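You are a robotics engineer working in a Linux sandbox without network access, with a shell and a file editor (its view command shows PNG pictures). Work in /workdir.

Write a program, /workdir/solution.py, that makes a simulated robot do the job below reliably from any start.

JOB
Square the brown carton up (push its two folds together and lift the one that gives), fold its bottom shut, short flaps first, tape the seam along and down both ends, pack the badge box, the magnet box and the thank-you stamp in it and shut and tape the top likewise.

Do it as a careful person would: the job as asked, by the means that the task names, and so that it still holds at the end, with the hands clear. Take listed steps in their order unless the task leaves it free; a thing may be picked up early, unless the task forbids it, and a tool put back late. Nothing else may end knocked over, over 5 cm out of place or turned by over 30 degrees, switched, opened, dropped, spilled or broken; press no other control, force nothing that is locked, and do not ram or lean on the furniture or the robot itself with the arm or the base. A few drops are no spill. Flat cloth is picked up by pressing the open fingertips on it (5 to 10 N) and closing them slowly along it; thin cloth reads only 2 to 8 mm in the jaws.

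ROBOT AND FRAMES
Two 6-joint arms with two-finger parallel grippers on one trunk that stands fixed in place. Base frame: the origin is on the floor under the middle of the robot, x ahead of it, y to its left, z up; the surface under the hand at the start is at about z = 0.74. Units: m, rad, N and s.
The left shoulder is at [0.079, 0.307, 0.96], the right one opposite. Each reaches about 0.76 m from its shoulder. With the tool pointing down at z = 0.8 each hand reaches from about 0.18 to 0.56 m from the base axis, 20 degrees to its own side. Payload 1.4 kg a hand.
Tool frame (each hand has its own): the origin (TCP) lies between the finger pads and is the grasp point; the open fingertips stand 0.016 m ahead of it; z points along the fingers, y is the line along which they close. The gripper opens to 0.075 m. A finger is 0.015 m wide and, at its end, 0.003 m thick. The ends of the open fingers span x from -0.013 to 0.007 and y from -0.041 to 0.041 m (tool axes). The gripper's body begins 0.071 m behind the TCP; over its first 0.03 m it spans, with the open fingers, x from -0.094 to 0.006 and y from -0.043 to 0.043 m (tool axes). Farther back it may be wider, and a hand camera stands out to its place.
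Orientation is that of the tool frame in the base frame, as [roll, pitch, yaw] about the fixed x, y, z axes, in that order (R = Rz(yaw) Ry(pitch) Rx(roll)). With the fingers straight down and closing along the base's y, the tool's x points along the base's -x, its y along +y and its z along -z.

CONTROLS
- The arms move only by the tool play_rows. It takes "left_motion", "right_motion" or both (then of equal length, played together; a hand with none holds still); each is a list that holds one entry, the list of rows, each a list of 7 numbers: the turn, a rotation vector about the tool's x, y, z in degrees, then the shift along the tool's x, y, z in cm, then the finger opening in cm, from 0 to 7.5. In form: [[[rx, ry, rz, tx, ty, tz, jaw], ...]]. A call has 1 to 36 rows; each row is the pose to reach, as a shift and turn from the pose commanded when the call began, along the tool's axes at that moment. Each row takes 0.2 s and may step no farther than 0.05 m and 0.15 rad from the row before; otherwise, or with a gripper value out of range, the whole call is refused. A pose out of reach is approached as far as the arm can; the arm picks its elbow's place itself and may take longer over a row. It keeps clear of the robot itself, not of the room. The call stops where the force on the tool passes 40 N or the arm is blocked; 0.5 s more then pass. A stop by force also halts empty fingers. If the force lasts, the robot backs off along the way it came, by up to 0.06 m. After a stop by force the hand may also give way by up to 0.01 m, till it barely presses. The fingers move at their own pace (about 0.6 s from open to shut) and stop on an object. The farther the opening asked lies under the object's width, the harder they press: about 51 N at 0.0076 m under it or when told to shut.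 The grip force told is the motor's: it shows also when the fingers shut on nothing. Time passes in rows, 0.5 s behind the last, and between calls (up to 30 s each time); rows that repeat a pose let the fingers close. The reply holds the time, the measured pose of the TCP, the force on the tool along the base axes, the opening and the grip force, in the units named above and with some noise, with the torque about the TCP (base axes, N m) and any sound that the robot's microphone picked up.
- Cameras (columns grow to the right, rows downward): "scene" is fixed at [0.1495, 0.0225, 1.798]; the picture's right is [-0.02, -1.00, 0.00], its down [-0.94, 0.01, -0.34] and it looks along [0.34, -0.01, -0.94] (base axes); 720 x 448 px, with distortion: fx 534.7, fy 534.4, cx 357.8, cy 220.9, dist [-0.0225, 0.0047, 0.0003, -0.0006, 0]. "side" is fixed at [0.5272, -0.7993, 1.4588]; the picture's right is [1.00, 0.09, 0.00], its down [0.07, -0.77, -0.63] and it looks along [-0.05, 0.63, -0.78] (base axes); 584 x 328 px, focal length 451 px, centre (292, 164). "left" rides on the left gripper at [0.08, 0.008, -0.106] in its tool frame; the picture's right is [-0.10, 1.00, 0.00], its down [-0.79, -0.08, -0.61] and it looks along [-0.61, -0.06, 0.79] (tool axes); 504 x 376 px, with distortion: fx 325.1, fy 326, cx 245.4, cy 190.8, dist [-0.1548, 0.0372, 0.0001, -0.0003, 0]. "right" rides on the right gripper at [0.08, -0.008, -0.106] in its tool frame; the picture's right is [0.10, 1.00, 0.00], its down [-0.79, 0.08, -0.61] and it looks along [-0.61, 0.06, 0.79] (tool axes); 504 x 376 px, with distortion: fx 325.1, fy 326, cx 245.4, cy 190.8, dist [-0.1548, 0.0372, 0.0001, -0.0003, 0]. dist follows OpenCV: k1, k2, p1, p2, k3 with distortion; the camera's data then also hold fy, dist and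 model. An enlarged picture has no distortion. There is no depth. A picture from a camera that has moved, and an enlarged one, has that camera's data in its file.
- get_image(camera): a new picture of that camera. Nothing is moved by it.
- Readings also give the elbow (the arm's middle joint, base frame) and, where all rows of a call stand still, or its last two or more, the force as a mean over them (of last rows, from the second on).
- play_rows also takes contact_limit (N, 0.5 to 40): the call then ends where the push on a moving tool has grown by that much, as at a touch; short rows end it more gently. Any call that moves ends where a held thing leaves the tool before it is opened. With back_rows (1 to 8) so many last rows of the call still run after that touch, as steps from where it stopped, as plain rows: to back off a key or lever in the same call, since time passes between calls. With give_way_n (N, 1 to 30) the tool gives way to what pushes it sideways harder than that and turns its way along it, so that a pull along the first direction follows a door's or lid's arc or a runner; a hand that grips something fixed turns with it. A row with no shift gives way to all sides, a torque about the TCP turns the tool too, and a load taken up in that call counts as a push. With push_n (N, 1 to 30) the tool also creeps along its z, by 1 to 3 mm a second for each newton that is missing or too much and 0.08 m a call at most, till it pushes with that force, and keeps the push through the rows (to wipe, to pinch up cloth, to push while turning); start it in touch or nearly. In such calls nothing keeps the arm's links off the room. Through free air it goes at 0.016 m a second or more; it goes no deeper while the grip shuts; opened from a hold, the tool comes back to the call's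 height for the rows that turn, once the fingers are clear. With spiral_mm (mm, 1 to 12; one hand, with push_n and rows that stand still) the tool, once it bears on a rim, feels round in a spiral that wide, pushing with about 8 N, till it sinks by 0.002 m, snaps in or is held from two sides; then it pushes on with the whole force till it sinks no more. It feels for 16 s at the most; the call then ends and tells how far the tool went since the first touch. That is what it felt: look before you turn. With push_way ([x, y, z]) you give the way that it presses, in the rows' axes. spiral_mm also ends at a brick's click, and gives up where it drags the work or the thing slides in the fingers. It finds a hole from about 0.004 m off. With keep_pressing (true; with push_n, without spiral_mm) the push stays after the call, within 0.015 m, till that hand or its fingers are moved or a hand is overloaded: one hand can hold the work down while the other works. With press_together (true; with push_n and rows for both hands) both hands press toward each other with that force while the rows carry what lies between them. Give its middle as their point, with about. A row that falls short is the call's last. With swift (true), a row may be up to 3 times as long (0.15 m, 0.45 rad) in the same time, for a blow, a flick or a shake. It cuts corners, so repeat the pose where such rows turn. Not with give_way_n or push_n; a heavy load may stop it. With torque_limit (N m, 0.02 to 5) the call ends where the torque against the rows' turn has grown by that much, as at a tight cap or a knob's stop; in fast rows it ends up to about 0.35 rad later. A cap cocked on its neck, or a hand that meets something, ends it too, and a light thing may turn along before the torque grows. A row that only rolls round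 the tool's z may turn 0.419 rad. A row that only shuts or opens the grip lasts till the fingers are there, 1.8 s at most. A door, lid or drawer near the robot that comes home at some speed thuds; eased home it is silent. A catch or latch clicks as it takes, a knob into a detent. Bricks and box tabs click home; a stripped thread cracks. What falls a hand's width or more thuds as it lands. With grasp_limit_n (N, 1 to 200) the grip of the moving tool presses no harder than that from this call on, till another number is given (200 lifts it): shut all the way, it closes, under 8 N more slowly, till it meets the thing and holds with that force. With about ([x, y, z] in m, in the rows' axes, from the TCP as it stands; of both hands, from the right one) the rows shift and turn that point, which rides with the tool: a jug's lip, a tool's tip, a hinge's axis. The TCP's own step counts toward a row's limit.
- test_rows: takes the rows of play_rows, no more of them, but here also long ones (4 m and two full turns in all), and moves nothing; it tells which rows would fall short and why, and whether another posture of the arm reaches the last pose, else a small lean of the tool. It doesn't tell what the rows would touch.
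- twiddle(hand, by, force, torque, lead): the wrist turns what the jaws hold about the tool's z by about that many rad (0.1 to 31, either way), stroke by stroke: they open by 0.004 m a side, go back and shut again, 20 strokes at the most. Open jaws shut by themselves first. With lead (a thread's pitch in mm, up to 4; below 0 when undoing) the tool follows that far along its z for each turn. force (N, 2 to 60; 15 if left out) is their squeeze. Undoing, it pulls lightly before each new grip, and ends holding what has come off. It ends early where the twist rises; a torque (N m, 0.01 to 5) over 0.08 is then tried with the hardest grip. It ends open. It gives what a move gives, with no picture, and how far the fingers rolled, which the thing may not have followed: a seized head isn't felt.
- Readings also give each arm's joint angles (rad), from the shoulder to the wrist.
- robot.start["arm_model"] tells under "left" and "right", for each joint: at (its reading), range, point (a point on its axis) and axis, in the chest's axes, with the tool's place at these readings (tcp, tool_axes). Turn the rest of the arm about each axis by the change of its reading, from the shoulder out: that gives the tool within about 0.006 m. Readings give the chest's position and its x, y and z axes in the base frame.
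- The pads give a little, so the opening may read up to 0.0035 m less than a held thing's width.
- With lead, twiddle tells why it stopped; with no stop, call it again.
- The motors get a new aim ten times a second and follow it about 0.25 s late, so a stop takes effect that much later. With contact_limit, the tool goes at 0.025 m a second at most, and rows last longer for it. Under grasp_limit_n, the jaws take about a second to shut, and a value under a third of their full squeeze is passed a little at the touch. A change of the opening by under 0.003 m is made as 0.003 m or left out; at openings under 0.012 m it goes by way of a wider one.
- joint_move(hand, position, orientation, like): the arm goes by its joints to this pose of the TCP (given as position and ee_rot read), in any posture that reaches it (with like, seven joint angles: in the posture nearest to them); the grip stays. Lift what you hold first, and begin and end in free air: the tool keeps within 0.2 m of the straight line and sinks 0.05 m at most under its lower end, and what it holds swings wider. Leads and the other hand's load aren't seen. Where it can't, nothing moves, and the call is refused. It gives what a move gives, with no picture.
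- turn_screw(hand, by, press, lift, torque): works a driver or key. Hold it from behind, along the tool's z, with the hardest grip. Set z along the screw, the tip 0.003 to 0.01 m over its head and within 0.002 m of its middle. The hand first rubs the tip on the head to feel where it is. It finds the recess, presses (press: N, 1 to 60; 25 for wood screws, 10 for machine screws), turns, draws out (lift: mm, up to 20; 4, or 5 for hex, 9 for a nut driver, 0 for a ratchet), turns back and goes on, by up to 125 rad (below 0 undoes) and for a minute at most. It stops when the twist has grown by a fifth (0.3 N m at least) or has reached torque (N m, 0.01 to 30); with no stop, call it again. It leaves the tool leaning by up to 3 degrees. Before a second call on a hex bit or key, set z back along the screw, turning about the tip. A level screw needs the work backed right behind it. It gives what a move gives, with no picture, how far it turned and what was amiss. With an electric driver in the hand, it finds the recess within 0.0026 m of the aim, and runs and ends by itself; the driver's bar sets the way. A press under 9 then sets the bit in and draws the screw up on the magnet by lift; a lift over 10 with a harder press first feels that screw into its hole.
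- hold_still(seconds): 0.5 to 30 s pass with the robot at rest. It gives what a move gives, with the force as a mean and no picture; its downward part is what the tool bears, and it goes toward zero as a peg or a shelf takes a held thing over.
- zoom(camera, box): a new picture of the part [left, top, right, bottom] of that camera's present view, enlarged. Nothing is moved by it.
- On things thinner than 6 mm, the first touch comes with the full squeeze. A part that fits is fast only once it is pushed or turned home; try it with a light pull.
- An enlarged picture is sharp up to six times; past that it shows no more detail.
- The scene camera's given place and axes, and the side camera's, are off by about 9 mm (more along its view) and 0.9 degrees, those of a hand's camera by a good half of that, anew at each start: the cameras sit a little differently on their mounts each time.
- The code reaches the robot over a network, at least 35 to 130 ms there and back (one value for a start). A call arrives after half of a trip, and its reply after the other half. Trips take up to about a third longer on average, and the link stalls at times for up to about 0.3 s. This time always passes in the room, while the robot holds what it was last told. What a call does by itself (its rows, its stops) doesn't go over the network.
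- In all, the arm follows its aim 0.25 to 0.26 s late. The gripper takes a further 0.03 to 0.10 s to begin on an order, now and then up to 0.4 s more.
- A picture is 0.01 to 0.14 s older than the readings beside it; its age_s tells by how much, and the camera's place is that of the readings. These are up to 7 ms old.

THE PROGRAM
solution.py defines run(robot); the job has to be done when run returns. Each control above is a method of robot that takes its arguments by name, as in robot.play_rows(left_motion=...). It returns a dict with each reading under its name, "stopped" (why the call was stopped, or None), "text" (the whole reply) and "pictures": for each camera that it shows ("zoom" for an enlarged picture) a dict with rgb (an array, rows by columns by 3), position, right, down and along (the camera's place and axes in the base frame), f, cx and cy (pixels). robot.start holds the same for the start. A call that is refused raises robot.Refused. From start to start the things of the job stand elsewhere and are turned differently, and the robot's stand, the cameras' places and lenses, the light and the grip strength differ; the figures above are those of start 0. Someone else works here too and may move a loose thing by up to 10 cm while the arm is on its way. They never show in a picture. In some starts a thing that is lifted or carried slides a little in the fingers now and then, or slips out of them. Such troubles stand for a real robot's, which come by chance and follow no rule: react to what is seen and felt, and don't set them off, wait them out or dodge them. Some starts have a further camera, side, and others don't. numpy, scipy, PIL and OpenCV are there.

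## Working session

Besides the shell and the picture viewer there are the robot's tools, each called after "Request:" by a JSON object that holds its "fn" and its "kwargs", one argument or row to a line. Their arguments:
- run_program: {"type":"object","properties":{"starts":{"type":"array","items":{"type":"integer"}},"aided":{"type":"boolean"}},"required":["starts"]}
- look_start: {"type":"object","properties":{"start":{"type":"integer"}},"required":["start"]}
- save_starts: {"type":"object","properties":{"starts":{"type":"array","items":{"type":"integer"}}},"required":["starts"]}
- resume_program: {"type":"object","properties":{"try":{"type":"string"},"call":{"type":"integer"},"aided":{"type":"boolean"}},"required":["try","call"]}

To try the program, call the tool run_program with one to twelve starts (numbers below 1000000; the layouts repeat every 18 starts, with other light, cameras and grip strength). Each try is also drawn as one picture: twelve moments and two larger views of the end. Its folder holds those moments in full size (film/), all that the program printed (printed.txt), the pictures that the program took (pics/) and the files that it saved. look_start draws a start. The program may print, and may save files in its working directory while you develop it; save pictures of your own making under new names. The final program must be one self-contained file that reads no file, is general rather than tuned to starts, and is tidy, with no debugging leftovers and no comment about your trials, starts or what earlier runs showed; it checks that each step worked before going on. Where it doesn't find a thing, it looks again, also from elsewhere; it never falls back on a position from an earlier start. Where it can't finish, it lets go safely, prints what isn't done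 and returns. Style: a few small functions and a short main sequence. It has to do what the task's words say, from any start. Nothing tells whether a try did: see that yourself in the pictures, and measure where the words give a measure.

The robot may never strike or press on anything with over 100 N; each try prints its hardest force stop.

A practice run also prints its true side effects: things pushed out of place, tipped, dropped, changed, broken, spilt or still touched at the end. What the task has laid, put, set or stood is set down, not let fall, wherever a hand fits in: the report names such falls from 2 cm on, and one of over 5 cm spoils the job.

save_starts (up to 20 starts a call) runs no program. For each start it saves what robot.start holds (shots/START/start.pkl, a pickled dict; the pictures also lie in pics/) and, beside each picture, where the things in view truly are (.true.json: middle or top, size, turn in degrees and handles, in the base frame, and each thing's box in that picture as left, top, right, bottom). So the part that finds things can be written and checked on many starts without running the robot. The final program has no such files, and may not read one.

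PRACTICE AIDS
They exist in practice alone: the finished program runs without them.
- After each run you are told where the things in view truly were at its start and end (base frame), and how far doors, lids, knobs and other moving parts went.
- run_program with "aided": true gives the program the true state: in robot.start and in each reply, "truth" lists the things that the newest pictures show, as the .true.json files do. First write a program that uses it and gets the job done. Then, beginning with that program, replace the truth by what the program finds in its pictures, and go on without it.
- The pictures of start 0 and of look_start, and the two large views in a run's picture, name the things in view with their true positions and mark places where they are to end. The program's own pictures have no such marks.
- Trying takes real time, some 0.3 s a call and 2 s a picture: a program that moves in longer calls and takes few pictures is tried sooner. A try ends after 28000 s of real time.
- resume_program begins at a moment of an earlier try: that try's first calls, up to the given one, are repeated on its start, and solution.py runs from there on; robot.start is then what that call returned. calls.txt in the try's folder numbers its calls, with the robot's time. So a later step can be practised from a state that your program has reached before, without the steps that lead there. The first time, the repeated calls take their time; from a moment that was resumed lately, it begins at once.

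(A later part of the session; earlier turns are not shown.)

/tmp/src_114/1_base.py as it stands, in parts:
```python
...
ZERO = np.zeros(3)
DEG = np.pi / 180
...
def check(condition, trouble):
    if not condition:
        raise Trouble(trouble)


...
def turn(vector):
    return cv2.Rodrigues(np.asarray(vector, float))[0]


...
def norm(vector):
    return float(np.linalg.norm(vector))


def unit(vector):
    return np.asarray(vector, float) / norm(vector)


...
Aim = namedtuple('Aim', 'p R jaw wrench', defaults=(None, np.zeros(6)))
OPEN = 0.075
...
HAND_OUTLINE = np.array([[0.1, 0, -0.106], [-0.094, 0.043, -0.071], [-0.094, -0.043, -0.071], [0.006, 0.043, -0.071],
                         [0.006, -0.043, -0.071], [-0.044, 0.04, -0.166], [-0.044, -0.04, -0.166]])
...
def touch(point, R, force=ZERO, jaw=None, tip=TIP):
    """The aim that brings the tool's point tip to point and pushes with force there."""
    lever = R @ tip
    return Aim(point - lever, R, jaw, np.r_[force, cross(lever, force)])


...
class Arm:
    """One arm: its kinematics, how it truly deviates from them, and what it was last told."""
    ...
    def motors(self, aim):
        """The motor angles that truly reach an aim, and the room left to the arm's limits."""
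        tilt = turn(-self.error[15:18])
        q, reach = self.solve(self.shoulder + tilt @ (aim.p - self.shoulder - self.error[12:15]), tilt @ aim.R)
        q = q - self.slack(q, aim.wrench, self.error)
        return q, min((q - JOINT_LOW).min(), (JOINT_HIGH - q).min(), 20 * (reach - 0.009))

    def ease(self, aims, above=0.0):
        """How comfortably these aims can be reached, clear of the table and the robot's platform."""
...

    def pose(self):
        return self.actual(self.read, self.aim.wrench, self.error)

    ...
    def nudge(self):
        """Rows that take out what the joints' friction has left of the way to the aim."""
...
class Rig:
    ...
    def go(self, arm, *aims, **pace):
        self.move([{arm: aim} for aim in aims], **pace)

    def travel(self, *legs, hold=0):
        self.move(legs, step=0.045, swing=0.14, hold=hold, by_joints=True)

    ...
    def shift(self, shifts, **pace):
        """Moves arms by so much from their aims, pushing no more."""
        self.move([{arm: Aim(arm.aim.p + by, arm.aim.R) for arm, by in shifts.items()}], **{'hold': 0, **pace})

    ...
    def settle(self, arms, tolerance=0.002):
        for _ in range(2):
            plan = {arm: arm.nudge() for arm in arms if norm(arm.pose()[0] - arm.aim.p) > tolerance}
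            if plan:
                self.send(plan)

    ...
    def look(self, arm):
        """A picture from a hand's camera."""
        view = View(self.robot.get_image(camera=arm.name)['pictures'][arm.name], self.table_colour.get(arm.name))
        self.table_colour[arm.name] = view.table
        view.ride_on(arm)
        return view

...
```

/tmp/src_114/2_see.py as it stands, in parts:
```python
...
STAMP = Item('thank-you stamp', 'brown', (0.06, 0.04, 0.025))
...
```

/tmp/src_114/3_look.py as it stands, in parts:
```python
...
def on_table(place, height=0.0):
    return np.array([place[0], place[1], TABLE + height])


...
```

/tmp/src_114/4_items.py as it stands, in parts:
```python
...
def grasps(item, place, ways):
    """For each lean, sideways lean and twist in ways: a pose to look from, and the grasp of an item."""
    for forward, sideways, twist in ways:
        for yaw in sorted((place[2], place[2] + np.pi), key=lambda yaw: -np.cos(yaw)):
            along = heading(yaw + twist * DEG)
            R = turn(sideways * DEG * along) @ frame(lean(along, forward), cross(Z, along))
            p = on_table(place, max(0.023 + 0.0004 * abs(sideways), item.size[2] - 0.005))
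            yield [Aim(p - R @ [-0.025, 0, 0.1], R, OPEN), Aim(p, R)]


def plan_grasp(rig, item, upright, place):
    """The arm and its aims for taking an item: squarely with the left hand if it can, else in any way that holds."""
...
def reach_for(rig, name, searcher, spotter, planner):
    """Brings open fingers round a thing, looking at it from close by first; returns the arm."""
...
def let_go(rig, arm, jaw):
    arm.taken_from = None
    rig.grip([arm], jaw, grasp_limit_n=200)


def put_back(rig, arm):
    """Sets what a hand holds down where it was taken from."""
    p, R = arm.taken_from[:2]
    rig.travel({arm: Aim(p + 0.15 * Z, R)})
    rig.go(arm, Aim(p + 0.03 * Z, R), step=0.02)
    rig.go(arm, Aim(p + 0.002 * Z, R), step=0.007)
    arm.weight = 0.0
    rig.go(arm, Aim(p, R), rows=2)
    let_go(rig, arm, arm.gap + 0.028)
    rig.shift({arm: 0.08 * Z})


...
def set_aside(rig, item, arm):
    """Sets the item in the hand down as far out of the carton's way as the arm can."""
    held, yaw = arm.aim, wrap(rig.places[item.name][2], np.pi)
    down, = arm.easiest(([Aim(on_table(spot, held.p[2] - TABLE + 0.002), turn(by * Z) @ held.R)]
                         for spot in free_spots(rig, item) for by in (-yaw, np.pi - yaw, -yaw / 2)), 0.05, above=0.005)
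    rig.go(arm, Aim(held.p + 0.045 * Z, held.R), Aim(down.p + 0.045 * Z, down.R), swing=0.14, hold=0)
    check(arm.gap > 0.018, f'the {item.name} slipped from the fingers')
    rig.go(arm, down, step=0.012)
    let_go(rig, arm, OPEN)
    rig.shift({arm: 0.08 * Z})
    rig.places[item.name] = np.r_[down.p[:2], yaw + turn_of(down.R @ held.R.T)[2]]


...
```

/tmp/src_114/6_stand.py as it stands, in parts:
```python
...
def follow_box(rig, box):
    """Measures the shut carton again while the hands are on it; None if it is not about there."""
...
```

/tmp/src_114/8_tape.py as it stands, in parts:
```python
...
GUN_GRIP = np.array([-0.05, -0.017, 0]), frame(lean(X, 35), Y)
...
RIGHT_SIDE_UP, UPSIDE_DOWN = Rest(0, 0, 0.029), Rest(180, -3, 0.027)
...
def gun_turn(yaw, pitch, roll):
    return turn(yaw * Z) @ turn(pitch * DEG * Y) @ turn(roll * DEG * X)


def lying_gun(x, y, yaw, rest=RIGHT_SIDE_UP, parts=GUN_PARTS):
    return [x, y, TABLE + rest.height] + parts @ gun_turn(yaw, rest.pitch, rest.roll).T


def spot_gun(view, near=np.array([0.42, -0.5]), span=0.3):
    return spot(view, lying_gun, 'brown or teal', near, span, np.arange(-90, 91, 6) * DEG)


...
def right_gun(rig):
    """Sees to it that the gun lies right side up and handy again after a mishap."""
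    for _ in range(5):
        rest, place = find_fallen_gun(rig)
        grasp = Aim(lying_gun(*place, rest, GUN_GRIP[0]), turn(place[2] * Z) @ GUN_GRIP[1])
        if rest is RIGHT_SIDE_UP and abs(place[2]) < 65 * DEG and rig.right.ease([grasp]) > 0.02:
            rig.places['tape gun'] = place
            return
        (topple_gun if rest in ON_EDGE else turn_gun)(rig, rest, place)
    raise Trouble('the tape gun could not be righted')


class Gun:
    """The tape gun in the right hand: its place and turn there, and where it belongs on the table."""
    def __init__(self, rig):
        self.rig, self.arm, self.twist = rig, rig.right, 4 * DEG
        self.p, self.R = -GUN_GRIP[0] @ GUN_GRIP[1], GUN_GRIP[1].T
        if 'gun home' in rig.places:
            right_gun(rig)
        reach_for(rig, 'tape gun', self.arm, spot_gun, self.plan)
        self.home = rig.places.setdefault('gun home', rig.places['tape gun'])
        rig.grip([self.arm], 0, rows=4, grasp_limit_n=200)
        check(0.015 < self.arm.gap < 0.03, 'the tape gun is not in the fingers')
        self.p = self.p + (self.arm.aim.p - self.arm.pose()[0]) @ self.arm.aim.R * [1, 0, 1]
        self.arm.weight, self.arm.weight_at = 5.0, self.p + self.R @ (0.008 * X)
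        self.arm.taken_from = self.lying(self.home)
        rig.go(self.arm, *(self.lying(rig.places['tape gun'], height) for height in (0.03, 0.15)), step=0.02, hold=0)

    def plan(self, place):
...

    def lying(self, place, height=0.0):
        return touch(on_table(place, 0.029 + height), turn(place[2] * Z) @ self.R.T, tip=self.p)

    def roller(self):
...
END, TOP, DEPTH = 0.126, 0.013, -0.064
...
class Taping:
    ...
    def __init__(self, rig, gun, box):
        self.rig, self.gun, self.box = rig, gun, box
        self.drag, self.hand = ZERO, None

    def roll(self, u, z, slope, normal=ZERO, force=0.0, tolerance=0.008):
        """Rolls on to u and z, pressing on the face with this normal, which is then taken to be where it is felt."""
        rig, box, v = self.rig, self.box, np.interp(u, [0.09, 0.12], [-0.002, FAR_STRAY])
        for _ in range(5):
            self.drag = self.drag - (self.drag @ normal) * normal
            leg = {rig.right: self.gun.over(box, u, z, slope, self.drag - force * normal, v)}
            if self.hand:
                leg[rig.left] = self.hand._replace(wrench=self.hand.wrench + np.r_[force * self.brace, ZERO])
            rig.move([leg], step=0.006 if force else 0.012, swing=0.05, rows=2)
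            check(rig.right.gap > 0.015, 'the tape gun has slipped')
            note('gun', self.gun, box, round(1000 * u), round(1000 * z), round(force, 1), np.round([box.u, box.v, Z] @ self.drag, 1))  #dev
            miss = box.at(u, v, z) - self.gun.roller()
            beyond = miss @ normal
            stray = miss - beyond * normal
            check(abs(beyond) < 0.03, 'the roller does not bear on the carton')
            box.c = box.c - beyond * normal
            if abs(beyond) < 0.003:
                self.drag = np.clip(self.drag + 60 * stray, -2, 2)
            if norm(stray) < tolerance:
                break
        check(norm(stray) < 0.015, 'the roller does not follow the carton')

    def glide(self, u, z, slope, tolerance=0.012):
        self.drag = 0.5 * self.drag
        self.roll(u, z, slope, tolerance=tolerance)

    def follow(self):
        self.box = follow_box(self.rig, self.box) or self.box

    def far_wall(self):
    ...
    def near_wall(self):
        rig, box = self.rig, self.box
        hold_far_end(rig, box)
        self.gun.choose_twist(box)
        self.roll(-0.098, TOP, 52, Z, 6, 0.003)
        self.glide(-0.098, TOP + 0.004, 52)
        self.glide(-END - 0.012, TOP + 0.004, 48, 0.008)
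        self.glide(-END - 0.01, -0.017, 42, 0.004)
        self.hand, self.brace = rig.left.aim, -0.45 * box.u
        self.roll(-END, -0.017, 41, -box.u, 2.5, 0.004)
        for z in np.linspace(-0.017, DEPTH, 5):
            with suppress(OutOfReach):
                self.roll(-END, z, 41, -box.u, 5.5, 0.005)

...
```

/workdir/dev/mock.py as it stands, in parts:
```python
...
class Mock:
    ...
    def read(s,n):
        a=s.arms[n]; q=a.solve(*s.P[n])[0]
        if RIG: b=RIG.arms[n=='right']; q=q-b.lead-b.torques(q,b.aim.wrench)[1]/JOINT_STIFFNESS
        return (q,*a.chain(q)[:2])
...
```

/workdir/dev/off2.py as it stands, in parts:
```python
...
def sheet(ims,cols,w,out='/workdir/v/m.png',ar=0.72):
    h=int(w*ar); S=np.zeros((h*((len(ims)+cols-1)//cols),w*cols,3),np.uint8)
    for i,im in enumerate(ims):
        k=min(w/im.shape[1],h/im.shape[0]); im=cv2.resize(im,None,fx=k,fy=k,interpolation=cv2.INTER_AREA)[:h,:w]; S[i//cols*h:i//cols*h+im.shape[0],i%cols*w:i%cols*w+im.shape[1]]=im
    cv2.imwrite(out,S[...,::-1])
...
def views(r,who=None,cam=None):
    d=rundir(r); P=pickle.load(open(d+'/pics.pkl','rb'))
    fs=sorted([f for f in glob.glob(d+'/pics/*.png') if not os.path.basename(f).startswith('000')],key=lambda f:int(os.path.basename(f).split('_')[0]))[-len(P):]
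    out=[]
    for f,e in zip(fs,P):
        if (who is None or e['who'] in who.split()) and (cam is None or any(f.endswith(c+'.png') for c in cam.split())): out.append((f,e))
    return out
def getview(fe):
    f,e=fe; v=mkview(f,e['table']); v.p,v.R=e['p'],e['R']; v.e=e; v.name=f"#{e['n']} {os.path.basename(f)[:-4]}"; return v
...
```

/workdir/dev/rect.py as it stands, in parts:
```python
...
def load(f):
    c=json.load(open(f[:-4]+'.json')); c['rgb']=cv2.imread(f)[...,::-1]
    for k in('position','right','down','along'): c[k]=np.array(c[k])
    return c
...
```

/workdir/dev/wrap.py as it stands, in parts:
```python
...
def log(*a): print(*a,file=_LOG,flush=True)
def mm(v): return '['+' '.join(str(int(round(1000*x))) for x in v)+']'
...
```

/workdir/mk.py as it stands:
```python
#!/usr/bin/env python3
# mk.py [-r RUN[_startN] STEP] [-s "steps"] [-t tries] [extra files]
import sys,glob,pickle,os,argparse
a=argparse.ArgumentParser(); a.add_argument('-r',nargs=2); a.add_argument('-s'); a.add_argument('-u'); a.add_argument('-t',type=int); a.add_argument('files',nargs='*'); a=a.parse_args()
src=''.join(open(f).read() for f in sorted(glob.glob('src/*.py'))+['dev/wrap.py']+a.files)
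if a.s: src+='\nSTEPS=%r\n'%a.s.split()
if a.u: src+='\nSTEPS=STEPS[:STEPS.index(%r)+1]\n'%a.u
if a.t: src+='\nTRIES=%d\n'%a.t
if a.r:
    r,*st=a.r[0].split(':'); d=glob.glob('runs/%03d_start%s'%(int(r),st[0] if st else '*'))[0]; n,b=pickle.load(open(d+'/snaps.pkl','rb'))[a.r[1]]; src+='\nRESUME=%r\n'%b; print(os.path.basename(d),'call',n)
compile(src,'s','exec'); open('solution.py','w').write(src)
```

```bash
cd /workdir && cat dev/off2.py | head -40; cat > /tmp/p.py <<'EOF'
import pickle,glob,numpy as np
exec(''.join(open(f).read() for f in sorted(glob.glob('src/*.py'))))
np.set_printoptions(precision=3,suppress=True,linewidth=200)
d,st,_=pickle.loads(pickle.load(open('runs/115_start59/snaps.pkl','rb'))['clear_table'][1])
class R: pass
rig=R(); rig.left,rig.right=rig.arms=Arm('left',1),Arm('right',-1)
for a,s in zip(rig.arms,st['arms']): a.error=s['error']
for place in ([.574,-.091,31*DEG],[.602,-.075,40*DEG]):
    arm,(ab,g)=plan_grasp(rig,STAMP,False,np.array(place)); print(arm.name,g.p,'z',g.R[:,2],'y',g.R[:,1],arm.ease([ab,g],0.005),arm.motors(g)[0]/DEG, (g.p+HAND_OUTLINE@g.R.T)[:,2].min())
arm=rig.right
for place in ([.548,-.664,31*DEG],[.531,-.723,29*DEG],[.56,-.70,0],[.58,-.62,35*DEG]):
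  print(place)
  for roll in (0,-5,-10,-15,-20,-25,10):
    Rg=gun_turn(place[2],0,roll)@GUN_GRIP[1]; p=lying_gun(*place,parts=GUN_GRIP[0])
    print('  ',roll,[round(arm.ease([Aim(p+x,Rg)]),2) for x in (ZERO,0.035*Z,-0.1*Rg[:,2],0.15*Z)],arm.motors(Aim(p,Rg))[0]/DEG)
EOF
python3 /tmp/p.py; grep -h "item tape gun" runs/10[79]_start*/log.txt | awk '{print $4,$5}' | tr -d '[]' | awk '{printf "%d,%d ",$1/10,$2/10}' | tr ' ' '\n' | sort -u | tr '\n' ' '; grep -A8 "item tape gun" runs/109_start41/log.txt | grep -v pic| sed 's/ C\[.*T[-0-9\/?]*//' | head -8
```

```text
import glob,os,json,pickle,sys,time
if os.path.exists('/workdir/v/m.png'): os.remove('/workdir/v/m.png')
for f in sorted(glob.glob('/workdir/src/[0-8]_*.py')): exec(compile(open(f).read(),f,'exec'))
np.set_printoptions(precision=3,suppress=True,linewidth=200)
def loadpic(f):
    c=json.load(open(f[:-4]+'.json')); c['rgb']=np.ascontiguousarray(cv2.imread(f)[...,::-1]); return c
def mkview(f,table=None):
    c=loadpic(f); v=View(c,table); v.rgb=cv2.undistort(c['rgb'],v.K,np.array(c['dist'],float)) if c.get('dist') else c['rgb']; return v
def draw(v,B,pose=None,scale=1,full=False,col=(255,0,0),im=None):
    im=cv2.resize(v.rgb,None,fx=scale,fy=scale) if im is None else im
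    if B is None: return im
    if full:
        for b in v.project(B,pose):
            for i,j in EDGES: cv2.line(im,*[tuple(np.clip(np.round((b[k]+0.5)*scale-0.5),-9999,9999).astype(int).tolist()) for k in(i,j)],col,1)
    else:
        for q in outline(v,B,pose,0.005)[1]: cv2.circle(im,tuple(np.round((q+0.5)*scale-0.5).astype(int).tolist()),1,col,-1)
    return im
def sheet(ims,cols,w,out='/workdir/v/m.png',ar=0.72):
    h=int(w*ar); S=np.zeros((h*((len(ims)+cols-1)//cols),w*cols,3),np.uint8)
    for i,im in enumerate(ims):
        k=min(w/im.shape[1],h/im.shape[0]); im=cv2.resize(im,None,fx=k,fy=k,interpolation=cv2.INTER_AREA)[:h,:w]; S[i//cols*h:i//cols*h+im.shape[0],i%cols*w:i%cols*w+im.shape[1]]=im
    cv2.imwrite(out,S[...,::-1])
def true_flat(T):
    P=[];Q=[]
    for k,q in(('c',(-0.075,0)),('c back wall',(0.075,0)),('c left wall',(-0.11,0)),('c back top flap',(0.075,0.0888)),('c back bottom flap',(0.075,-0.0888)),('c front top flap',(-0.075,0.0888)),('c front bottom flap',(-0.075,-0.0888)),('c left top flap',(-0.11,0.085)),('c left bottom flap',(-0.11,-0.085))):
        if k in T: P.append(T[k]['centre'][:2]); Q.append((q[1],-q[0]))
    P=np.array(P);Q=np.array(Q); zp=(P-P.mean(0))@[1,1j]; zq=(Q-Q.mean(0))@[1,1j]; yaw=np.angle((zp*zq.conj()).sum())
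    return np.array((*(P.mean(0)-turn(yaw*Z)[:2,:2]@Q.mean(0)),yaw))
LAY=pickle.load(open('/workdir/dev/lay.pkl','rb'))
def rundir(r):
    r,*st=str(r).split(':'); return glob.glob('/workdir/runs/%03d_start%s'%(int(r),st[0] if st else '*'))[0]
def views(r,who=None,cam=None):
    d=rundir(r); P=pickle.load(open(d+'/pics.pkl','rb'))
    fs=sorted([f for f in glob.glob(d+'/pics/*.png') if not os.path.basename(f).startswith('000')],key=lambda f:int(os.path.basename(f).split('_')[0]))[-len(P):]
    out=[]
    for f,e in zip(fs,P):
        if (who is None or e['who'] in who.split()) and (cam is None or any(f.endswith(c+'.png') for c in cam.split())): out.append((f,e))
    return out
def getview(fe):
    f,e=fe; v=mkview(f,e['table']); v.p,v.R=e['p'],e['R']; v.e=e; v.name=f"#{e['n']} {os.path.basename(f)[:-4]}"; return v
left [ 0.574 -0.091  0.769] z [ 0.501 -0.449 -0.74 ] y [0.828 0.497 0.259] 0.32276278830450705 [ 38.683  69.456  49.326  15.355  88.005 -25.888] 0.7853453485380634
left [ 0.602 -0.075  0.769] z [ 0.62  -0.48  -0.621] y [0.74  0.621 0.259] 0.12655692040151048 [ 35.956  66.993  60.109  -2.407  88.709 -21.255] 0.7608196150501888
[0.548, -0.664, 0.5410520681182421]
   0 [np.float64(-1.19), np.float64(-1.26), np.float64(-1.33), np.float64(-1.77)] [-47.744  85.826  10.951  74.004  55.231 -75.116]
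   -5 [np.float64(-0.79), np.float64(-0.86), np.float64(-0.79), np.float64(-1.38)] [-47.465  85.873  10.939  68.991  56.279 -75.088]
   -10 [np.float64(-0.39), np.float64(-0.46), np.float64(-0.24), np.float64(-0.98)] [-47.176  86.114  10.927  63.844  57.354 -75.16 ]
   -15 [np.float64(-0.0), np.float64(-0.06), np.float64(0.31), np.float64(-0.58)] [-46.879  76.215  32.135  47.693  58.447 -75.337]
   -20 [np.float64(0.38), np.float64(0.32), np.float64(0.64), np.float64(-0.19)] [-46.576  68.849  48.691  33.744  59.551 -75.622]
   -25 [np.float64(0.45), np.float64(0.7), np.float64(0.64), np.float64(0.21)] [-46.269  64.463  59.67   22.449  60.655 -76.016]
   10 [np.float64(-2.0), np.float64(-2.06), np.float64(-2.4), np.float64(-2.53)] [-48.268  86.245  10.976  83.698  53.234 -75.464]
[0.531, -0.723, 0.5061454830783556]
   0 [np.float64(-1.84), np.float64(-1.91), np.float64(-2.02), np.float64(-2.39)] [-52.531  85.941  10.955  75.726  54.924 -78.445]
   -5 [np.float64(-1.44), np.float64(-1.5), np.float64(-1.47), np.float64(-1.99)] [-52.328  85.97   10.943  70.693  55.72  -78.427]
   -10 [np.float64(-1.04), np.float64(-1.1), np.float64(-0.92), np.float64(-1.59)] [-52.119  86.182  10.931  65.523  56.533 -78.488]
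   -15 [np.float64(-0.64), np.float64(-0.7), np.float64(-0.37), np.float64(-1.19)] [-51.905  86.593  10.919  60.199  57.36  -78.631]
   -20 [np.float64(-0.26), np.float64(-0.31), np.float64(0.18), np.float64(-0.79)] [-51.688  87.223  10.907  54.705  58.193 -78.857]
   -25 [np.float64(0.11), np.float64(0.07), np.float64(0.58), np.float64(-0.39)] [-51.47   74.696  38.361  34.977  59.025 -79.168]
   10 [np.float64(-2.65), np.float64(-2.71), np.float64(-3.09), np.float64(-3.15)] [-52.912  86.37   10.98   85.444  53.409 -78.702]
[0.56, -0.7, 0]
   0 [np.float64(-0.33), np.float64(-0.39), np.float64(0.13), np.float64(-0.91)] [-47.443  86.209  10.913  56.079  64.561 -40.794]
   -5 [np.float64(-0.04), np.float64(-0.11), np.float64(0.56), np.float64(-0.63)] [-46.469  77.339  29.503  42.999  68.054 -41.595]
   -10 [np.float64(0.23), np.float64(0.17), np.float64(0.97), np.float64(-0.35)] [-45.469  70.971  43.369  32.24   71.566 -42.597]
   -15 [np.float64(0.46), np.float64(0.45), np.float64(1.09), np.float64(-0.07)] [-44.45   67.028  52.663  23.691  75.082 -43.801]
   -20 [np.float64(0.45), np.float64(0.71), np.float64(1.07), np.float64(0.21)] [-43.421  64.245  59.991  15.984  78.585 -45.213]
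   -25 [np.float64(0.45), np.float64(0.73), np.float64(1.04), np.float64(0.49)] [-42.391  62.275  66.084   8.716  82.053 -46.839]
   10 [np.float64(-0.91), np.float64(-0.97), np.float64(-0.72), np.float64(-1.47)] [-49.286  86.275  10.93   63.068  57.683 -39.796]
[0.58, -0.62, 0.6108652381980153]
   0 [np.float64(-1.16), np.float64(-1.23), np.float64(-1.28), np.float64(-1.74)] [-42.612  85.889  10.949  73.234  55.351 -73.766]
   -5 [np.float64(-0.76), np.float64(-0.83), np.float64(-0.74), np.float64(-1.35)] [-42.306  85.945  10.937  68.235  56.502 -73.739]
   -10 [np.float64(-0.37), np.float64(-0.43), np.float64(-0.19), np.float64(-0.95)] [-41.989  86.195  10.925  63.108  57.68  -73.823]
   -15 [np.float64(0.02), np.float64(-0.04), np.float64(0.36), np.float64(-0.56)] [-41.662  75.647  33.488  46.288  58.879 -74.021]
   -20 [np.float64(0.4), np.float64(0.34), np.float64(0.66), np.float64(-0.16)] [-41.329  68.613  49.382  32.706  60.089 -74.335]
   -25 [np.float64(0.45), np.float64(0.72), np.float64(0.66), np.float64(0.23)] [-40.992  64.346  60.134  21.56   61.3   -74.767]
   10 [np.float64(-1.96), np.float64(-2.02), np.float64(-2.35), np.float64(-2.49)] [-43.186  86.292  10.974  82.919  53.158 -74.136]
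0,0 32,-58 37,-41 37,-42 38,-43 38,-53 38,-61 39,-38 39,-39 39,-43 39,-53 39,-59 40,-39 40,-52 40,-58 40,-59 42,-54 43,-46 44,-46 44,-49 44,-50 44,-53 44,-54 45,-49 45,-50 45,-53 46,-46 47,-59 49,-53 53,-61 53,-65 54,-62 54,-66   item tape gun [548 -663] err [-3 -5] 1
#179 271s reach_for |r[499 -676 793] e[-16 17 2]1d F[-1 0 1] g75
#180 272s reach_for |r[497 -674 781] e[-19 19 -9]0d F[0 0 0] g75 q[-47 78 20 66 58 -61] dq[0 -3 8 -5 0 0] sent[-47 78 22 64 59 -60]
#181 273s reach_for |r[492 -669 767] e[-23 24 -24]2d F[0 -1 0] g75 q[-47 78 23 65 58 -61] dq[0 -3 11 -6 0 0] sent[-47 79 25 65 57 -60]
#182 274s reach_for |r[509 -688 744] e[-7 6 -12]3d F[0 0 0] g75 q[-47 82 22 57 58 -61] dq[0 -3 10 -10 0 0] sent[-47 82 25 54 57 -61]
#183 276s __init__ |r[511 -689 745] e[-5 5 -11]4d F[-2 2 2] g22 q[-48 83 20 57 57 -61] dq[0 -2 8 -9 0 0] sent[-47 82 25 54 57 -61]
#184 278s __init__ |r[493 -668 908] e[-21 27 13]6d F[0 1 -6] g22 q[-47 61 27 69 57 -61] dq[0 -10 15 -11 0 0] sent[-47 57 25 69 53 -60]
#185 281s rest
```

```bash
cd /workdir && cat > /tmp/e.py <<'EOF'
def sub(path,a,b):
    s=open(path).read(); assert s.count(a)==1,(path,a,s.count(a)); open(path,'w').write(s.replace(a,b))
B,I,S,T='src/1_base.py','src/4_items.py','src/6_stand.py','src/8_tape.py'
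sub(B,"""            plan = {arm: arm.nudge() for arm in arms if norm(arm.pose()[0] - arm.aim.p) > tolerance}
""","""            plan = {arm: arm.nudge() for arm in arms
                    if norm(arm.pose()[0] - arm.aim.p) > tolerance and arm.motors(arm.aim)[1] > -0.15}
""")
sub(B,"""    def pose(self):
        return self.actual""","""    def reachable(self, aims):
        \"\"\"The first of these aims that is within reach, or else the one that is most nearly so.\"\"\"
        return max(aims, key=lambda aim: min(self.motors(aim)[1], 0))

    def above(self, aim, height):
        \"\"\"An aim higher up, and as much nearer the shoulder as the arm needs.\"\"\"
        inwards = unit((self.shoulder - aim.p) * [1, 1, 0])
        return self.reachable(Aim(aim.p + height * (Z + slant * inwards), aim.R) for slant in (0, 0.25, 0.5))

    def pose(self):
        return self.actual""")
sub(I,"""max(0.023 + 0.0004 * abs(sideways), item.size[2] - 0.005))""","""max(0.023 + 0.0002 * abs(sideways), item.size[2] - 0.005) - 0.0001 * forward)""")
sub(I,"""    rig.travel({arm: Aim(p + 0.15 * Z, R)})
""","""    rig.travel({arm: arm.above(arm.taken_from, 0.15)})
""")
sub(I,"""    let_go(rig, arm, arm.gap + 0.028)
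    rig.shift({arm: 0.08 * Z})
""","""    let_go(rig, arm, arm.gap + 0.028)
    rig.go(arm, arm.above(arm.aim, 0.08), hold=0)
""")
sub(I,"""    let_go(rig, arm, OPEN)
    rig.shift({arm: 0.08 * Z})
""","""    let_go(rig, arm, OPEN)
    rig.go(arm, arm.above(down, 0.08), hold=0)
""")
sub(T,"""        rig.go(self.arm, *(self.lying(rig.places['tape gun'], height) for height in (0.03, 0.15)), step=0.02, hold=0)
""","""        grasp = self.lying(rig.places['tape gun'])
        rig.go(self.arm, self.arm.above(grasp, 0.03), self.arm.above(grasp, 0.15), step=0.02, hold=0)
""")
sub(T,"""    def lying(self, place, height=0.0):
        return touch(on_table(place, 0.029 + height), turn(place[2] * Z) @ self.R.T, tip=self.p)
""","""    def lying(self, place):
        return gun_grasp(self.arm, place, self.R, self.p + self.R @ GUN_GRIP[0])
""")
sub(T,"""def spot_gun(view""","""def gun_grasp(arm, place, R=GUN_GRIP[1].T, handle=ZERO):
    \"\"\"The aim that holds the lying gun, rolled about its handle as far as the arm needs to reach it.\"\"\"
    grip = lying_gun(*place, parts=GUN_GRIP[0])
    return arm.reachable(touch(grip, gun_turn(place[2], 0, roll) @ R.T, tip=handle)
                         for roll in sorted(range(-30, 31, 3), key=abs))


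def spot_gun(view""")
sub(T,"""        grasp = Aim(lying_gun(*place, rest, GUN_GRIP[0]), turn(place[2] * Z) @ GUN_GRIP[1])
        if rest is RIGHT_SIDE_UP and abs(place[2]) < 65 * DEG and rig.right.ease([grasp]) > 0.02:
""","""        if rest is RIGHT_SIDE_UP and abs(place[2]) < 65 * DEG and rig.right.ease([gun_grasp(rig.right, place)]) > -0.1:
""")
# felt offset, rolling off the near corner
sub(T,"""        self.drag, self.hand = ZERO, None

    def roll(self, u, z, slope, normal=ZERO, force=0.0, tolerance=0.008):""","""        self.drag, self.hand, self.felt = ZERO, None, None

    def roll(self, u, z, slope, normal=ZERO, force=0.0, tolerance=0.008, give=0.03):""")
sub(T,"check(abs(beyond) < 0.03, ","check(abs(beyond) < give, ")
sub(T,"""        self.box = follow_box(self.rig, self.box) or self.box
""","""        \"\"\"Looks where the carton has got to, allowing for how much farther than seen the far wall was felt.\"\"\"
        seen = follow_box(self.rig, self.box)
        if seen:
            if self.felt is None:
                self.felt = np.clip(0.75 * (self.box.c - seen.c) @ seen.u, -0.008, 0.012)
            seen.c = seen.c + self.felt * seen.u
            self.box = seen
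""")
sub(T,"""        self.roll(-0.098, TOP, 52, Z, 6, 0.003)
        self.glide(-0.098, TOP + 0.004, 52)
        self.glide(-END - 0.012, TOP + 0.004, 48, 0.008)
""","""        with suppress(Trouble):  # It may run over the corner by itself.
            self.roll(-0.098, TOP, 52, Z, 6, 0.003, give=0.008)
            self.glide(-0.098, TOP + 0.004, 52)
            self.glide(-END - 0.012, TOP + 0.004, 48, 0.008)
""")
EOF
python3 /tmp/e.py && ./mk.py -r 115:59 tape -u tape
```

```text
115_start59 call 219
```

Request:
{"fn": "resume_program", "kwargs": {
  "try": "115_start59",
  "call": 219,
  "aided": true
}}

```text
start 59: the program ran to its end; ended at 508 s after 97 calls; force stops 0; side effects: none; picture: runs/116_start59/film.png
truly, at the start (base frame, m): badge box middle [0.568, 0.063, 0.755], turned -179.0 degrees; brown carton inside top [0.39, -0.209, 0.818], turned -117.0 degrees; magnet box middle [0.428, 0.013, 0.757], turned 23.0 degrees; thank-you stamp middle [0.595, -0.097, 0.752], turned -149.0 degrees; brown carton back bottom flap middle [0.283, -0.323, 0.751], turned to 0.0 degrees (shut 90.0, open 0.0); brown carton back wall middle [0.362, -0.363, 0.751], turned to 178.0 degrees (shut 90.0, open 0.0); brown carton right wall middle [0.346, -0.395, 0.744], turned to 2.0 degrees (shut 90.0, open 0.0); brown carton front bottom flap middle [0.35, -0.189, 0.742], turned to 0.0 degrees (shut 90.0, open 0.0); brown carton left bottom flap middle [0.37, -0.16, 0.748], turned to 0.0 degrees (shut 90.0, open 0.0); brown carton left wall middle [0.446, -0.198, 0.748], turned to 2.0 degrees (shut 90.0, open 0.0); brown carton back top flap middle [0.441, -0.403, 0.751], turned to 0.0 degrees (shut 90.0, open 0.0); brown carton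 front top flap middle [0.509, -0.27, 0.742], turned to 0.0 degrees (shut 90.0, open 0.0); brown carton left top flap middle [0.521, -0.237, 0.748], turned to 0.0 degrees (shut 90.0, open 0.0)
truly, at the end (base frame, m): brown carton middle [0.34, 0.043, 0.866], turned -162.0 degrees; badge box middle [0.397, 0.329, 0.755], turned -179.0 degrees; brown carton inside top [0.363, -0.03, 0.911], turned -162.0 degrees; magnet box middle [0.29, 0.327, 0.757], turned 1.0 degrees; thank-you stamp middle [0.509, 0.342, 0.752], turned -5.0 degrees; brown carton back bottom flap middle [0.372, -0.08, 0.944], turned to 45.7 degrees (shut 90.0, open 0.0); brown carton back wall middle [0.38, -0.106, 0.866], turned to 92.6 degrees (shut 90.0, open 0.0); brown carton right bottom flap middle [0.29, -0.056, 0.907], turned to 100.0 degrees (shut 90.0, open 0.0); brown carton right wall middle [0.254, -0.066, 0.866], turned to 87.4 degrees (shut 90.0, open 0.0); brown carton front bottom flap middle [0.348, 0.018, 0.945], turned to 43.3 degrees (shut 90.0, open 0.0); brown carton back top flap middle [0.38, -0.105, 0.778], turned to 0.2 degrees (shut 90.0, open 0.0); brown carton left bottom flap middle [0.43, -0.007, 0.91], turned to 95.1 degrees (shut 90.0, open 0.0); brown carton front top flap middle [0.34, 0.042, 0.778], turned to 1.9 degrees (shut 90.0, open 0.0)
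truly, parts that move: brown carton back bottom flap turns from 90 (shut) to 0 (open) degrees: 0 at the start, -21.5 to 90.6 on the way, 45.7 at the end; brown carton back wall turns from 90 (shut) to 0 (open) degrees: 178 at the start, 45 to 178 on the way, 92.6 at the end; brown carton right wall turns from 90 (shut) to 0 (open) degrees: 2 at the start, 2 to 135 on the way, 87.4 at the end; brown carton front bottom flap turns from 90 (shut) to 0 (open) degrees: 0 at the start, -1.5 to 87.6 on the way, 43.3 at the end; brown carton left bottom flap turns from 90 (shut) to 0 (open) degrees: 0 at the start, 0 to 162.8 on the way, 95.1 at the end; brown carton left wall turns from 90 (shut) to 0 (open) degrees: 2 at the start, 2 to 135 on the way, 87.4 at the end; brown carton back top flap turns from 90 (shut) to 0 (open) degrees: 0 at the start, -0.6 to 4.6 on the way, 0.2 at the end; brown carton front top flap turns from 90 (shut) to 0 (open) degrees: 0 at the start, -0.5 to 3.1 on the way, 1.9 at the end
tape: stopped in row 8 (right hand): the held thing left the tool; the commanded pose is now the measured one
tape: stopped in row 8 (right hand): the held thing left the tool; the commanded pose is now the measured one
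tape: stopped in row 8 (right hand): the held thing left the tool; the commanded pose is now the measured one
tape: the tape gun is not in the fingers
```

```bash
cd /workdir && f=$(ls -d runs/* | sort | tail -1)/log.txt; grep -v "pic " $f | sed 's/ C\[.*T[-0-9\/?]*//' | cut -c1-200 | grep -E "reach_for|__init|item|held|gun 90|gun -90|gun -98|gun 75|gun 62|put_back|let_go|TROUBLE|bare|==|fallen" | head -60
```

```text
== tape #219 356s
#222 360s reach_for |r[460 -694 836] e[0 1 -1]0d F[-2 4 0] g75
  item tape gun [546 -662] err [2 -1] 1
#224 362s reach_for |r[514 -693 793] e[0 1 2]0d F[-5 5 0] g75
#225 363s reach_for |r[514 -694 760] e[0 -1 4]0d F[1 1 1] g75
#226 365s __init__ |r[514 -691 758] e[0 2 2]1d F[-3 2 5] g22
#227 368s __init__ |r[512 -687 880] e[25 -19 -29]5d F[0 0 0] g0 q[-46 57 43 50 60 -61] dq[0 5 0 -9 -1 1] sent[-47 49 41 58 59 -62] stopped:stopped in row 8 (right hand): the held thing left the tool; 
#228 369s __init__ |r[512 -687 880] e[25 -19 -29]5d F[0 1 0] g0 q[-46 57 43 50 60 -61] dq[0 5 0 -9 -1 1] sent[-47 49 41 58 59 -62]
#229 370s __init__ |r[519 -688 884] e[7 -1 5]2d F[-1 0 -2] g0
  TROUBLE tape stopped in row 8 (right hand): the held thing left the tool; the commanded pose is now the measured one
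#230 371s let_go |r[520 -688 886] e[8 -1 6]2d F[0 1 -2] g0
#231 372s let_go |r[522 -689 890] e[10 -2 10]3d F[1 0 -1] g10
  fallen (0, 0) [ 541.594 -683.053   17.29 ] [2.75 2.07 2.3  2.74 1.61] {'name': 'teal tape gun', 'centre': [0.547, -0.688, 0.769], 'size': [0.307, 0.125, 0.058], 'yaw': 17.0, 'tilt': 0, 'foot_top_z':
#249 404s reach_for |r[447 -714 835] e[-2 1 -1]0d F[-2 3 0] g75
  item tape gun [537 -687] err [2 -1] 1
#251 405s reach_for |r[503 -718 794] e[-2 1 3]0d F[-3 3 1] g75
#252 406s reach_for |r[504 -720 794] e[0 -1 2]0d F[-4 4 0] g75
#253 408s reach_for |r[501 -717 749] e[-3 1 -7]1d F[-1 -1 2] g75
#254 410s __init__ |r[503 -715 751] e[-1 3 -5]1d F[-2 1 5] g22
#255 412s __init__ |r[505 -717 871] e[27 -24 -32]5d F[0 -1 0] g0 q[-48 58 44 45 62 -63] dq[0 6 -2 -9 -1 0] sent[-49 48 44 53 60 -63] stopped:stopped in row 8 (right hand): the held thing left the tool
#256 413s __init__ |r[505 -717 871] e[27 -24 -32]5d F[1 0 -1] g0 q[-48 58 44 45 62 -63] dq[0 6 -2 -9 -1 0] sent[-49 48 44 53 60 -63]
#257 414s __init__ |r[513 -719 877] e[7 -1 6]2d F[-1 0 -2] g0
  TROUBLE tape stopped in row 8 (right hand): the held thing left the tool; the commanded pose is now the measured one
#258 415s let_go |r[515 -721 881] e[9 -3 9]3d F[-1 1 -2] g0
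#259 416s let_go |r[519 -722 888] e[13 -5 16]4d F[2 -2 0] g10
  fallen (0, 0) [ 534.337 -700.451   21.695] [2.71 2.09 2.28 2.65 1.63] {'name': 'teal tape gun', 'centre': [0.543, -0.708, 0.769], 'size': [0.307, 0.125, 0.058], 'yaw': 21.0, 'tilt': 0, 'foot_top_z':
#277 448s reach_for |r[439 -734 835] e[-3 2 -1]0d F[-2 4 -1] g75
  item tape gun [533 -706] err [2 0] 0
#279 450s reach_for |r[503 -739 794] e[1 0 2]0d F[-3 4 0] g75
#280 452s reach_for |r[501 -740 759] e[-1 0 3]0d F[0 0 1] g75
#281 454s __init__ |r[506 -739 765] e[4 1 8]1d F[-3 2 6] g22
#282 456s __init__ |r[498 -728 890] e[19 -18 -24]5d F[1 -2 0] g0 q[-50 58 40 49 61 -67] dq[0 3 3 -10 -1 1] sent[-50 52 35 57 60 -67] stopped:stopped in row 8 (right hand): the held thing left the tool
#283 456s __init__ |r[498 -728 889] e[19 -18 -26]4d F[1 0 -1] g0 q[-50 58 40 49 61 -67] dq[0 3 3 -10 -1 1] sent[-50 52 35 57 60 -67]
#284 457s __init__ |r[504 -731 896] e[6 -3 7]2d F[0 0 -1] g0
  TROUBLE tape stopped in row 8 (right hand): the held thing left the tool; the commanded pose is now the measured one
#285 458s let_go |r[508 -733 898] e[9 -5 9]3d F[2 -1 -1] g0
#286 460s let_go |r[509 -734 902] e[11 -6 13]4d F[-1 0 0] g10
  fallen (0, 0) [ 528.504 -740.074   19.919] [2.68 2.1  2.23 2.63 1.64] {'name': 'teal tape gun', 'centre': [0.534, -0.744, 0.769], 'size': [0.307, 0.125, 0.058], 'yaw': 21.0, 'tilt': 0, 'foot_top_z':
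#304 491s reach_for |r[429 -762 828] e[-3 1 -4]1d F[-2 4 0] g75
  item tape gun [524 -740] err [3 2] 1
#306 493s reach_for |r[495 -775 797] e[0 1 5]0d F[-3 6 0] g75
#307 494s reach_for |r[492 -776 793] e[-2 0 1]0d F[-3 4 1] g75
#308 495s reach_for |r[490 -773 753] e[-4 3 -4]1d F[-2 0 7] g75
#309 497s __init__ |r[492 -777 753] e[-3 -1 -4]0d F[-2 2 6] g33
  TROUBLE tape the tape gun is not in the fingers
#310 498s let_go |r[492 -777 753] e[-3 -1 -4]0d F[-1 2 6] g33
#311 500s let_go |r[492 -777 754] e[-2 -1 -3]0d F[0 0 0] g43
== FAILED tape
```

```bash
cd /workdir && cat > /tmp/d.py <<'EOF'
def gl(rig,tag):
    rig.look(rig.right); G=D['T']['teal tape gun']; p,R=rig.right.pose()
    log('  G',tag,G['centre'],G['yaw'],G['tilt'],'handle',G['handles'][0],'tcp',mm(p),'gap',rig.right.gap)
def lift(rig):
    g=Gun.__new__(Gun); g.rig,g.arm=rig,rig.right; g.p,g.R=-GUN_GRIP[0]@GUN_GRIP[1],GUN_GRIP[1].T; arm=g.arm
    reach_for(rig,'tape gun',arm,spot_gun,g.plan); gl(rig,'open')
    rig.grip([arm],0,rows=4,grasp_limit_n=200); gl(rig,'shut')
    arm.weight,arm.weight_at=5.0,g.p+g.R@(0.008*X); grasp=g.lying(rig.places['tape gun'])
    for h in (0.01,0.03,0.06,0.1,0.15):
        rig.go(arm,arm.above(grasp,h),step=0.02); gl(rig,h)
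EOF
./mk.py -r 115:59 tape -s "lift" -t 1 /tmp/d.py
```

```text
115_start59 call 219
```

Request:
{"fn": "resume_program", "kwargs": {
  "try": "115_start59",
  "call": 219,
  "aided": true
}}

```text
start 59: the program ran to its end; ended at 372 s after 18 calls; force stops 0; side effects: order tape gun is still touched; picture: runs/117_start59/film.png
truly, at the start (base frame, m): badge box middle [0.568, 0.063, 0.755], turned -179.0 degrees; brown carton inside top [0.39, -0.209, 0.818], turned -117.0 degrees; magnet box middle [0.428, 0.013, 0.757], turned 23.0 degrees; thank-you stamp middle [0.595, -0.097, 0.752], turned -149.0 degrees; brown carton back bottom flap middle [0.283, -0.323, 0.751], turned to 0.0 degrees (shut 90.0, open 0.0); brown carton back wall middle [0.362, -0.363, 0.751], turned to 178.0 degrees (shut 90.0, open 0.0); brown carton right wall middle [0.346, -0.395, 0.744], turned to 2.0 degrees (shut 90.0, open 0.0); brown carton front bottom flap middle [0.35, -0.189, 0.742], turned to 0.0 degrees (shut 90.0, open 0.0); brown carton left bottom flap middle [0.37, -0.16, 0.748], turned to 0.0 degrees (shut 90.0, open 0.0); brown carton left wall middle [0.446, -0.198, 0.748], turned to 2.0 degrees (shut 90.0, open 0.0); brown carton back top flap middle [0.441, -0.403, 0.751], turned to 0.0 degrees (shut 90.0, open 0.0); brown carton front top flap middle [0.509, -0.27, 0.742], turned to 0.0 degrees (shut 90.0, open 0.0); brown carton left top flap middle [0.521, -0.237, 0.748], turned to 0.0 degrees (shut 90.0, open 0.0)
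truly, at the end (base frame, m): brown carton middle [0.34, 0.043, 0.866], turned -162.0 degrees; badge box middle [0.397, 0.329, 0.755], turned -179.0 degrees; brown carton inside top [0.363, -0.03, 0.911], turned -162.0 degrees; magnet box middle [0.29, 0.327, 0.757], turned 1.0 degrees; thank-you stamp middle [0.509, 0.342, 0.752], turned -5.0 degrees; teal tape gun middle [0.535, -0.641, 0.918], turned 19.0 degrees; brown carton front bottom flap middle [0.348, 0.018, 0.945], turned to 43.3 degrees (shut 90.0, open 0.0); brown carton left bottom flap middle [0.43, -0.007, 0.91], turned to 95.1 degrees (shut 90.0, open 0.0); brown carton front top flap middle [0.34, 0.042, 0.778], turned to 1.9 degrees (shut 90.0, open 0.0)
truly, parts that move: brown carton back bottom flap turns from 90 (shut) to 0 (open) degrees: 0 at the start, 0 to 45.7 on the way, 45.7 at the end; brown carton back wall turns from 90 (shut) to 0 (open) degrees: 178 at the start, 92.6 to 178 on the way, 92.6 at the end; brown carton right wall turns from 90 (shut) to 0 (open) degrees: 2 at the start, 2 to 87.4 on the way, 87.4 at the end; brown carton front bottom flap turns from 90 (shut) to 0 (open) degrees: 0 at the start, 0 to 43.3 on the way, 43.3 at the end; brown carton left bottom flap turns from 90 (shut) to 0 (open) degrees: 0 at the start, 0 to 95.1 on the way, 95.1 at the end; brown carton left wall turns from 90 (shut) to 0 (open) degrees: 2 at the start, 2 to 2 on the way, 2 at the end; brown carton back top flap turns from 90 (shut) to 0 (open) degrees: 0 at the start, 0 to 0.2 on the way, 0.2 at the end; brown carton front top flap turns from 90 (shut) to 0 (open) degrees: 0 at the start, 0 to 1.9 on the way, 1.9 at the end
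```

```bash
cd /workdir && f=$(ls -d runs/* | sort | tail -1)/log.txt; grep -E "  G |TROUBLE" $f | cut -c1-200; python3 - <<'EOF'
exec(open('dev/off2.py').read())
V=views(117,'gl'); sheet([getview(v).rgb for v in V][:6],3,480)
EOF
```

```text
  G open [0.556, -0.662, 0.769] 19.0 0 handle [0.474, -0.709, 0.769] tcp [504 -695 771] gap 0.0749
  G shut [0.559, -0.662, 0.773] 19.0 8 handle [0.476, -0.708, 0.774] tcp [505 -693 769] gap 0.0217
  G 0.01 [0.563, -0.668, 0.787] 18.0 9 handle [0.479, -0.714, 0.789] tcp [509 -697 785] gap 0.0217
  G 0.03 [0.559, -0.664, 0.793] 18.0 8 handle [0.476, -0.71, 0.795] tcp [506 -693 792] gap 0.0217
  G 0.06 [0.558, -0.664, 0.82] 18.0 8 handle [0.475, -0.71, 0.822] tcp [506 -694 819] gap 0.0217
  G 0.1 [0.542, -0.648, 0.866] 19.0 9 handle [0.459, -0.694, 0.869] tcp [488 -680 865] gap 0.0217
  G 0.15 [0.535, -0.641, 0.917] 19.0 9 handle [0.452, -0.688, 0.919] tcp [482 -674 915] gap 0.0217
```

```bash
cd /workdir && cat > /tmp/d.py <<'EOF'
def gl(rig,tag):
    rig.look(rig.right); G=D['T']['teal tape gun']; p,R=rig.right.pose()
    log('  G',tag,G['centre'],G['yaw'],G['tilt'],'tcp',mm(p),'gap',rig.right.gap)
def cycle(rig,hs,to,step=0.02):
    g=Gun.__new__(Gun); g.rig,g.arm=rig,rig.right; g.p,g.R=-GUN_GRIP[0]@GUN_GRIP[1],GUN_GRIP[1].T; arm=g.arm
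    reach_for(rig,'tape gun',arm,spot_gun,g.plan)
    rig.grip([arm],0,rows=4,grasp_limit_n=200); gl(rig,'shut')
    arm.weight,arm.weight_at=5.0,g.p+g.R@(0.008*X); grasp=g.lying(rig.places['tape gun']); arm.taken_from=g.lying(to)
    real=rig.robot.r.play_rows
    for h in hs: rig.go(arm,*[arm.above(grasp,x) for x in h],step=step,hold=0); gl(rig,h)
    put_back(rig,arm); rig.places['tape gun']=to
NEAR=np.array([.44,-.54,.3]); FAR=np.array([.546,-.662,.33])
def a1(rig): cycle(rig,[(0.03,),(0.06,),(0.1,),(0.15,)],NEAR)
def b1(rig): cycle(rig,[(0.03,0.15)],NEAR)
def c1(rig): cycle(rig,[(0.03,0.15)],FAR)
a,b,c=a1,b1,c1
EOF
./mk.py -r 115:59 tape -s "a1 b1 b2 c1 c2 c3" -t 2 /tmp/d.py
```

```text
115_start59 call 219
```

Request:
{"fn": "resume_program", "kwargs": {
  "try": "115_start59",
  "call": 219,
  "aided": true
}}

```text
start 59: the program ran to its end; ended at 499 s after 114 calls; force stops 0; side effects: none; picture: runs/118_start59/film.png
truly, at the start (base frame, m): badge box middle [0.568, 0.063, 0.755], turned -179.0 degrees; brown carton inside top [0.39, -0.209, 0.818], turned -117.0 degrees; magnet box middle [0.428, 0.013, 0.757], turned 23.0 degrees; thank-you stamp middle [0.595, -0.097, 0.752], turned -149.0 degrees; brown carton back bottom flap middle [0.283, -0.323, 0.751], turned to 0.0 degrees (shut 90.0, open 0.0); brown carton back wall middle [0.362, -0.363, 0.751], turned to 178.0 degrees (shut 90.0, open 0.0); brown carton right wall middle [0.346, -0.395, 0.744], turned to 2.0 degrees (shut 90.0, open 0.0); brown carton front bottom flap middle [0.35, -0.189, 0.742], turned to 0.0 degrees (shut 90.0, open 0.0); brown carton left bottom flap middle [0.37, -0.16, 0.748], turned to 0.0 degrees (shut 90.0, open 0.0); brown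 carton left wall middle [0.446, -0.198, 0.748], turned to 2.0 degrees (shut 90.0, open 0.0); brown carton back top flap middle [0.441, -0.403, 0.751], turned to 0.0 degrees (shut 90.0, open 0.0); brown carton front top flap middle [0.509, -0.27, 0.742], turned to 0.0 degrees (shut 90.0, open 0.0); brown carton left top flap middle [0.521, -0.237, 0.748], turned to 0.0 degrees (shut 90.0, open 0.0)
truly, at the end (base frame, m): brown carton middle [0.34, 0.043, 0.866], turned -162.0 degrees; badge box middle [0.397, 0.329, 0.755], turned -179.0 degrees; brown carton inside top [0.363, -0.03, 0.911], turned -162.0 degrees; magnet box middle [0.29, 0.327, 0.757], turned 1.0 degrees; thank-you stamp middle [0.509, 0.342, 0.752], turned -5.0 degrees; teal tape gun middle [0.553, -0.673, 0.769], turned 13.0 degrees; brown carton front bottom flap middle [0.348, 0.018, 0.945], turned to 43.3 degrees (shut 90.0, open 0.0); brown carton left bottom flap middle [0.43, -0.007, 0.91], turned to 95.1 degrees (shut 90.0, open 0.0); brown carton front top flap middle [0.34, 0.042, 0.778], turned to 1.9 degrees (shut 90.0, open 0.0)
truly, parts that move: brown carton back bottom flap turns from 90 (shut) to 0 (open) degrees: 0 at the start, 0 to 45.7 on the way, 45.7 at the end; brown carton back wall turns from 90 (shut) to 0 (open) degrees: 178 at the start, 92.6 to 178 on the way, 92.6 at the end; brown carton right wall turns from 90 (shut) to 0 (open) degrees: 2 at the start, 2 to 87.4 on the way, 87.4 at the end; brown carton front bottom flap turns from 90 (shut) to 0 (open) degrees: 0 at the start, 0 to 43.3 on the way, 43.3 at the end; brown carton left bottom flap turns from 90 (shut) to 0 (open) degrees: 0 at the start, 0 to 95.1 on the way, 95.1 at the end; brown carton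 left wall turns from 90 (shut) to 0 (open) degrees: 2 at the start, 2 to 2 on the way, 2 at the end; brown carton back top flap turns from 90 (shut) to 0 (open) degrees: 0 at the start, 0 to 0.2 on the way, 0.2 at the end; brown carton front top flap turns from 90 (shut) to 0 (open) degrees: 0 at the start, 0 to 1.9 on the way, 1.9 at the end
b1: stopped in row 7 (right hand): the held thing left the tool; the commanded pose is now the measured one
```

```bash
cd /workdir && f=$(ls -d runs/* | sort | tail -1)/log.txt; grep -E "  G |TROUBLE|==|Error" $f | sed 's/ C\[.*T[-0-9\/?]*//' | cut -c1-140
```

```text
== a1 #219 356s
  G shut [0.557, -0.664, 0.77] 21.0 2 tcp [506 -695 773] gap 0.0243
  G (0.03,) [0.557, -0.666, 0.779] 19.0 8 tcp [506 -692 787] gap 0.0217
  G (0.06,) [0.558, -0.667, 0.815] 19.0 9 tcp [507 -695 821] gap 0.0217
  G (0.1,) [0.54, -0.648, 0.856] 19.0 8 tcp [487 -679 864] gap 0.0217
  G (0.15,) [0.529, -0.64, 0.904] 19.0 9 tcp [479 -672 913] gap 0.0217
== b1 #240 380s
  G shut [0.455, -0.547, 0.769] 17.0 0 tcp [404 -572 764] gap 0.022
  G (0.03, 0.15) [0.455, -0.548, 0.923] 17.0 1 tcp [408 -576 917] gap 0.022
== b2 #256 400s
  G shut [0.443, -0.546, 0.769] 16.0 0 tcp [392 -570 766] gap 0.0217
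  G (0.03, 0.15) [0.444, -0.547, 0.921] 16.0 0 tcp [398 -574 916] gap 0.0217
  TROUBLE b1 stopped in row 7 (right hand): the held thing left the tool; the commanded pose is now the measured one
  G shut [0.458, -0.558, 0.769] 20.0 0 tcp [405 -586 769] gap 0.0217
  G (0.03, 0.15) [0.459, -0.559, 0.919] 19.0 0 tcp [411 -589 918] gap 0.0217
== c1 #289 441s
  G shut [0.45, -0.547, 0.769] 17.0 0 tcp [398 -573 768] gap 0.0217
  G (0.03, 0.15) [0.451, -0.549, 0.92] 17.0 0 tcp [405 -576 918] gap 0.0217
== c2 #303 460s
  G shut [0.551, -0.665, 0.772] 16.0 7 tcp [497 -694 764] gap 0.022
  G (0.03, 0.15) [0.526, -0.641, 0.922] 16.0 5 tcp [476 -671 915] gap 0.0217
== c3 #318 480s
  G shut [0.552, -0.666, 0.772] 15.0 8 tcp [497 -695 765] gap 0.0217
  G (0.03, 0.15) [0.527, -0.641, 0.923] 16.0 6 tcp [476 -671 916] gap 0.0217
== end #333 499s
```

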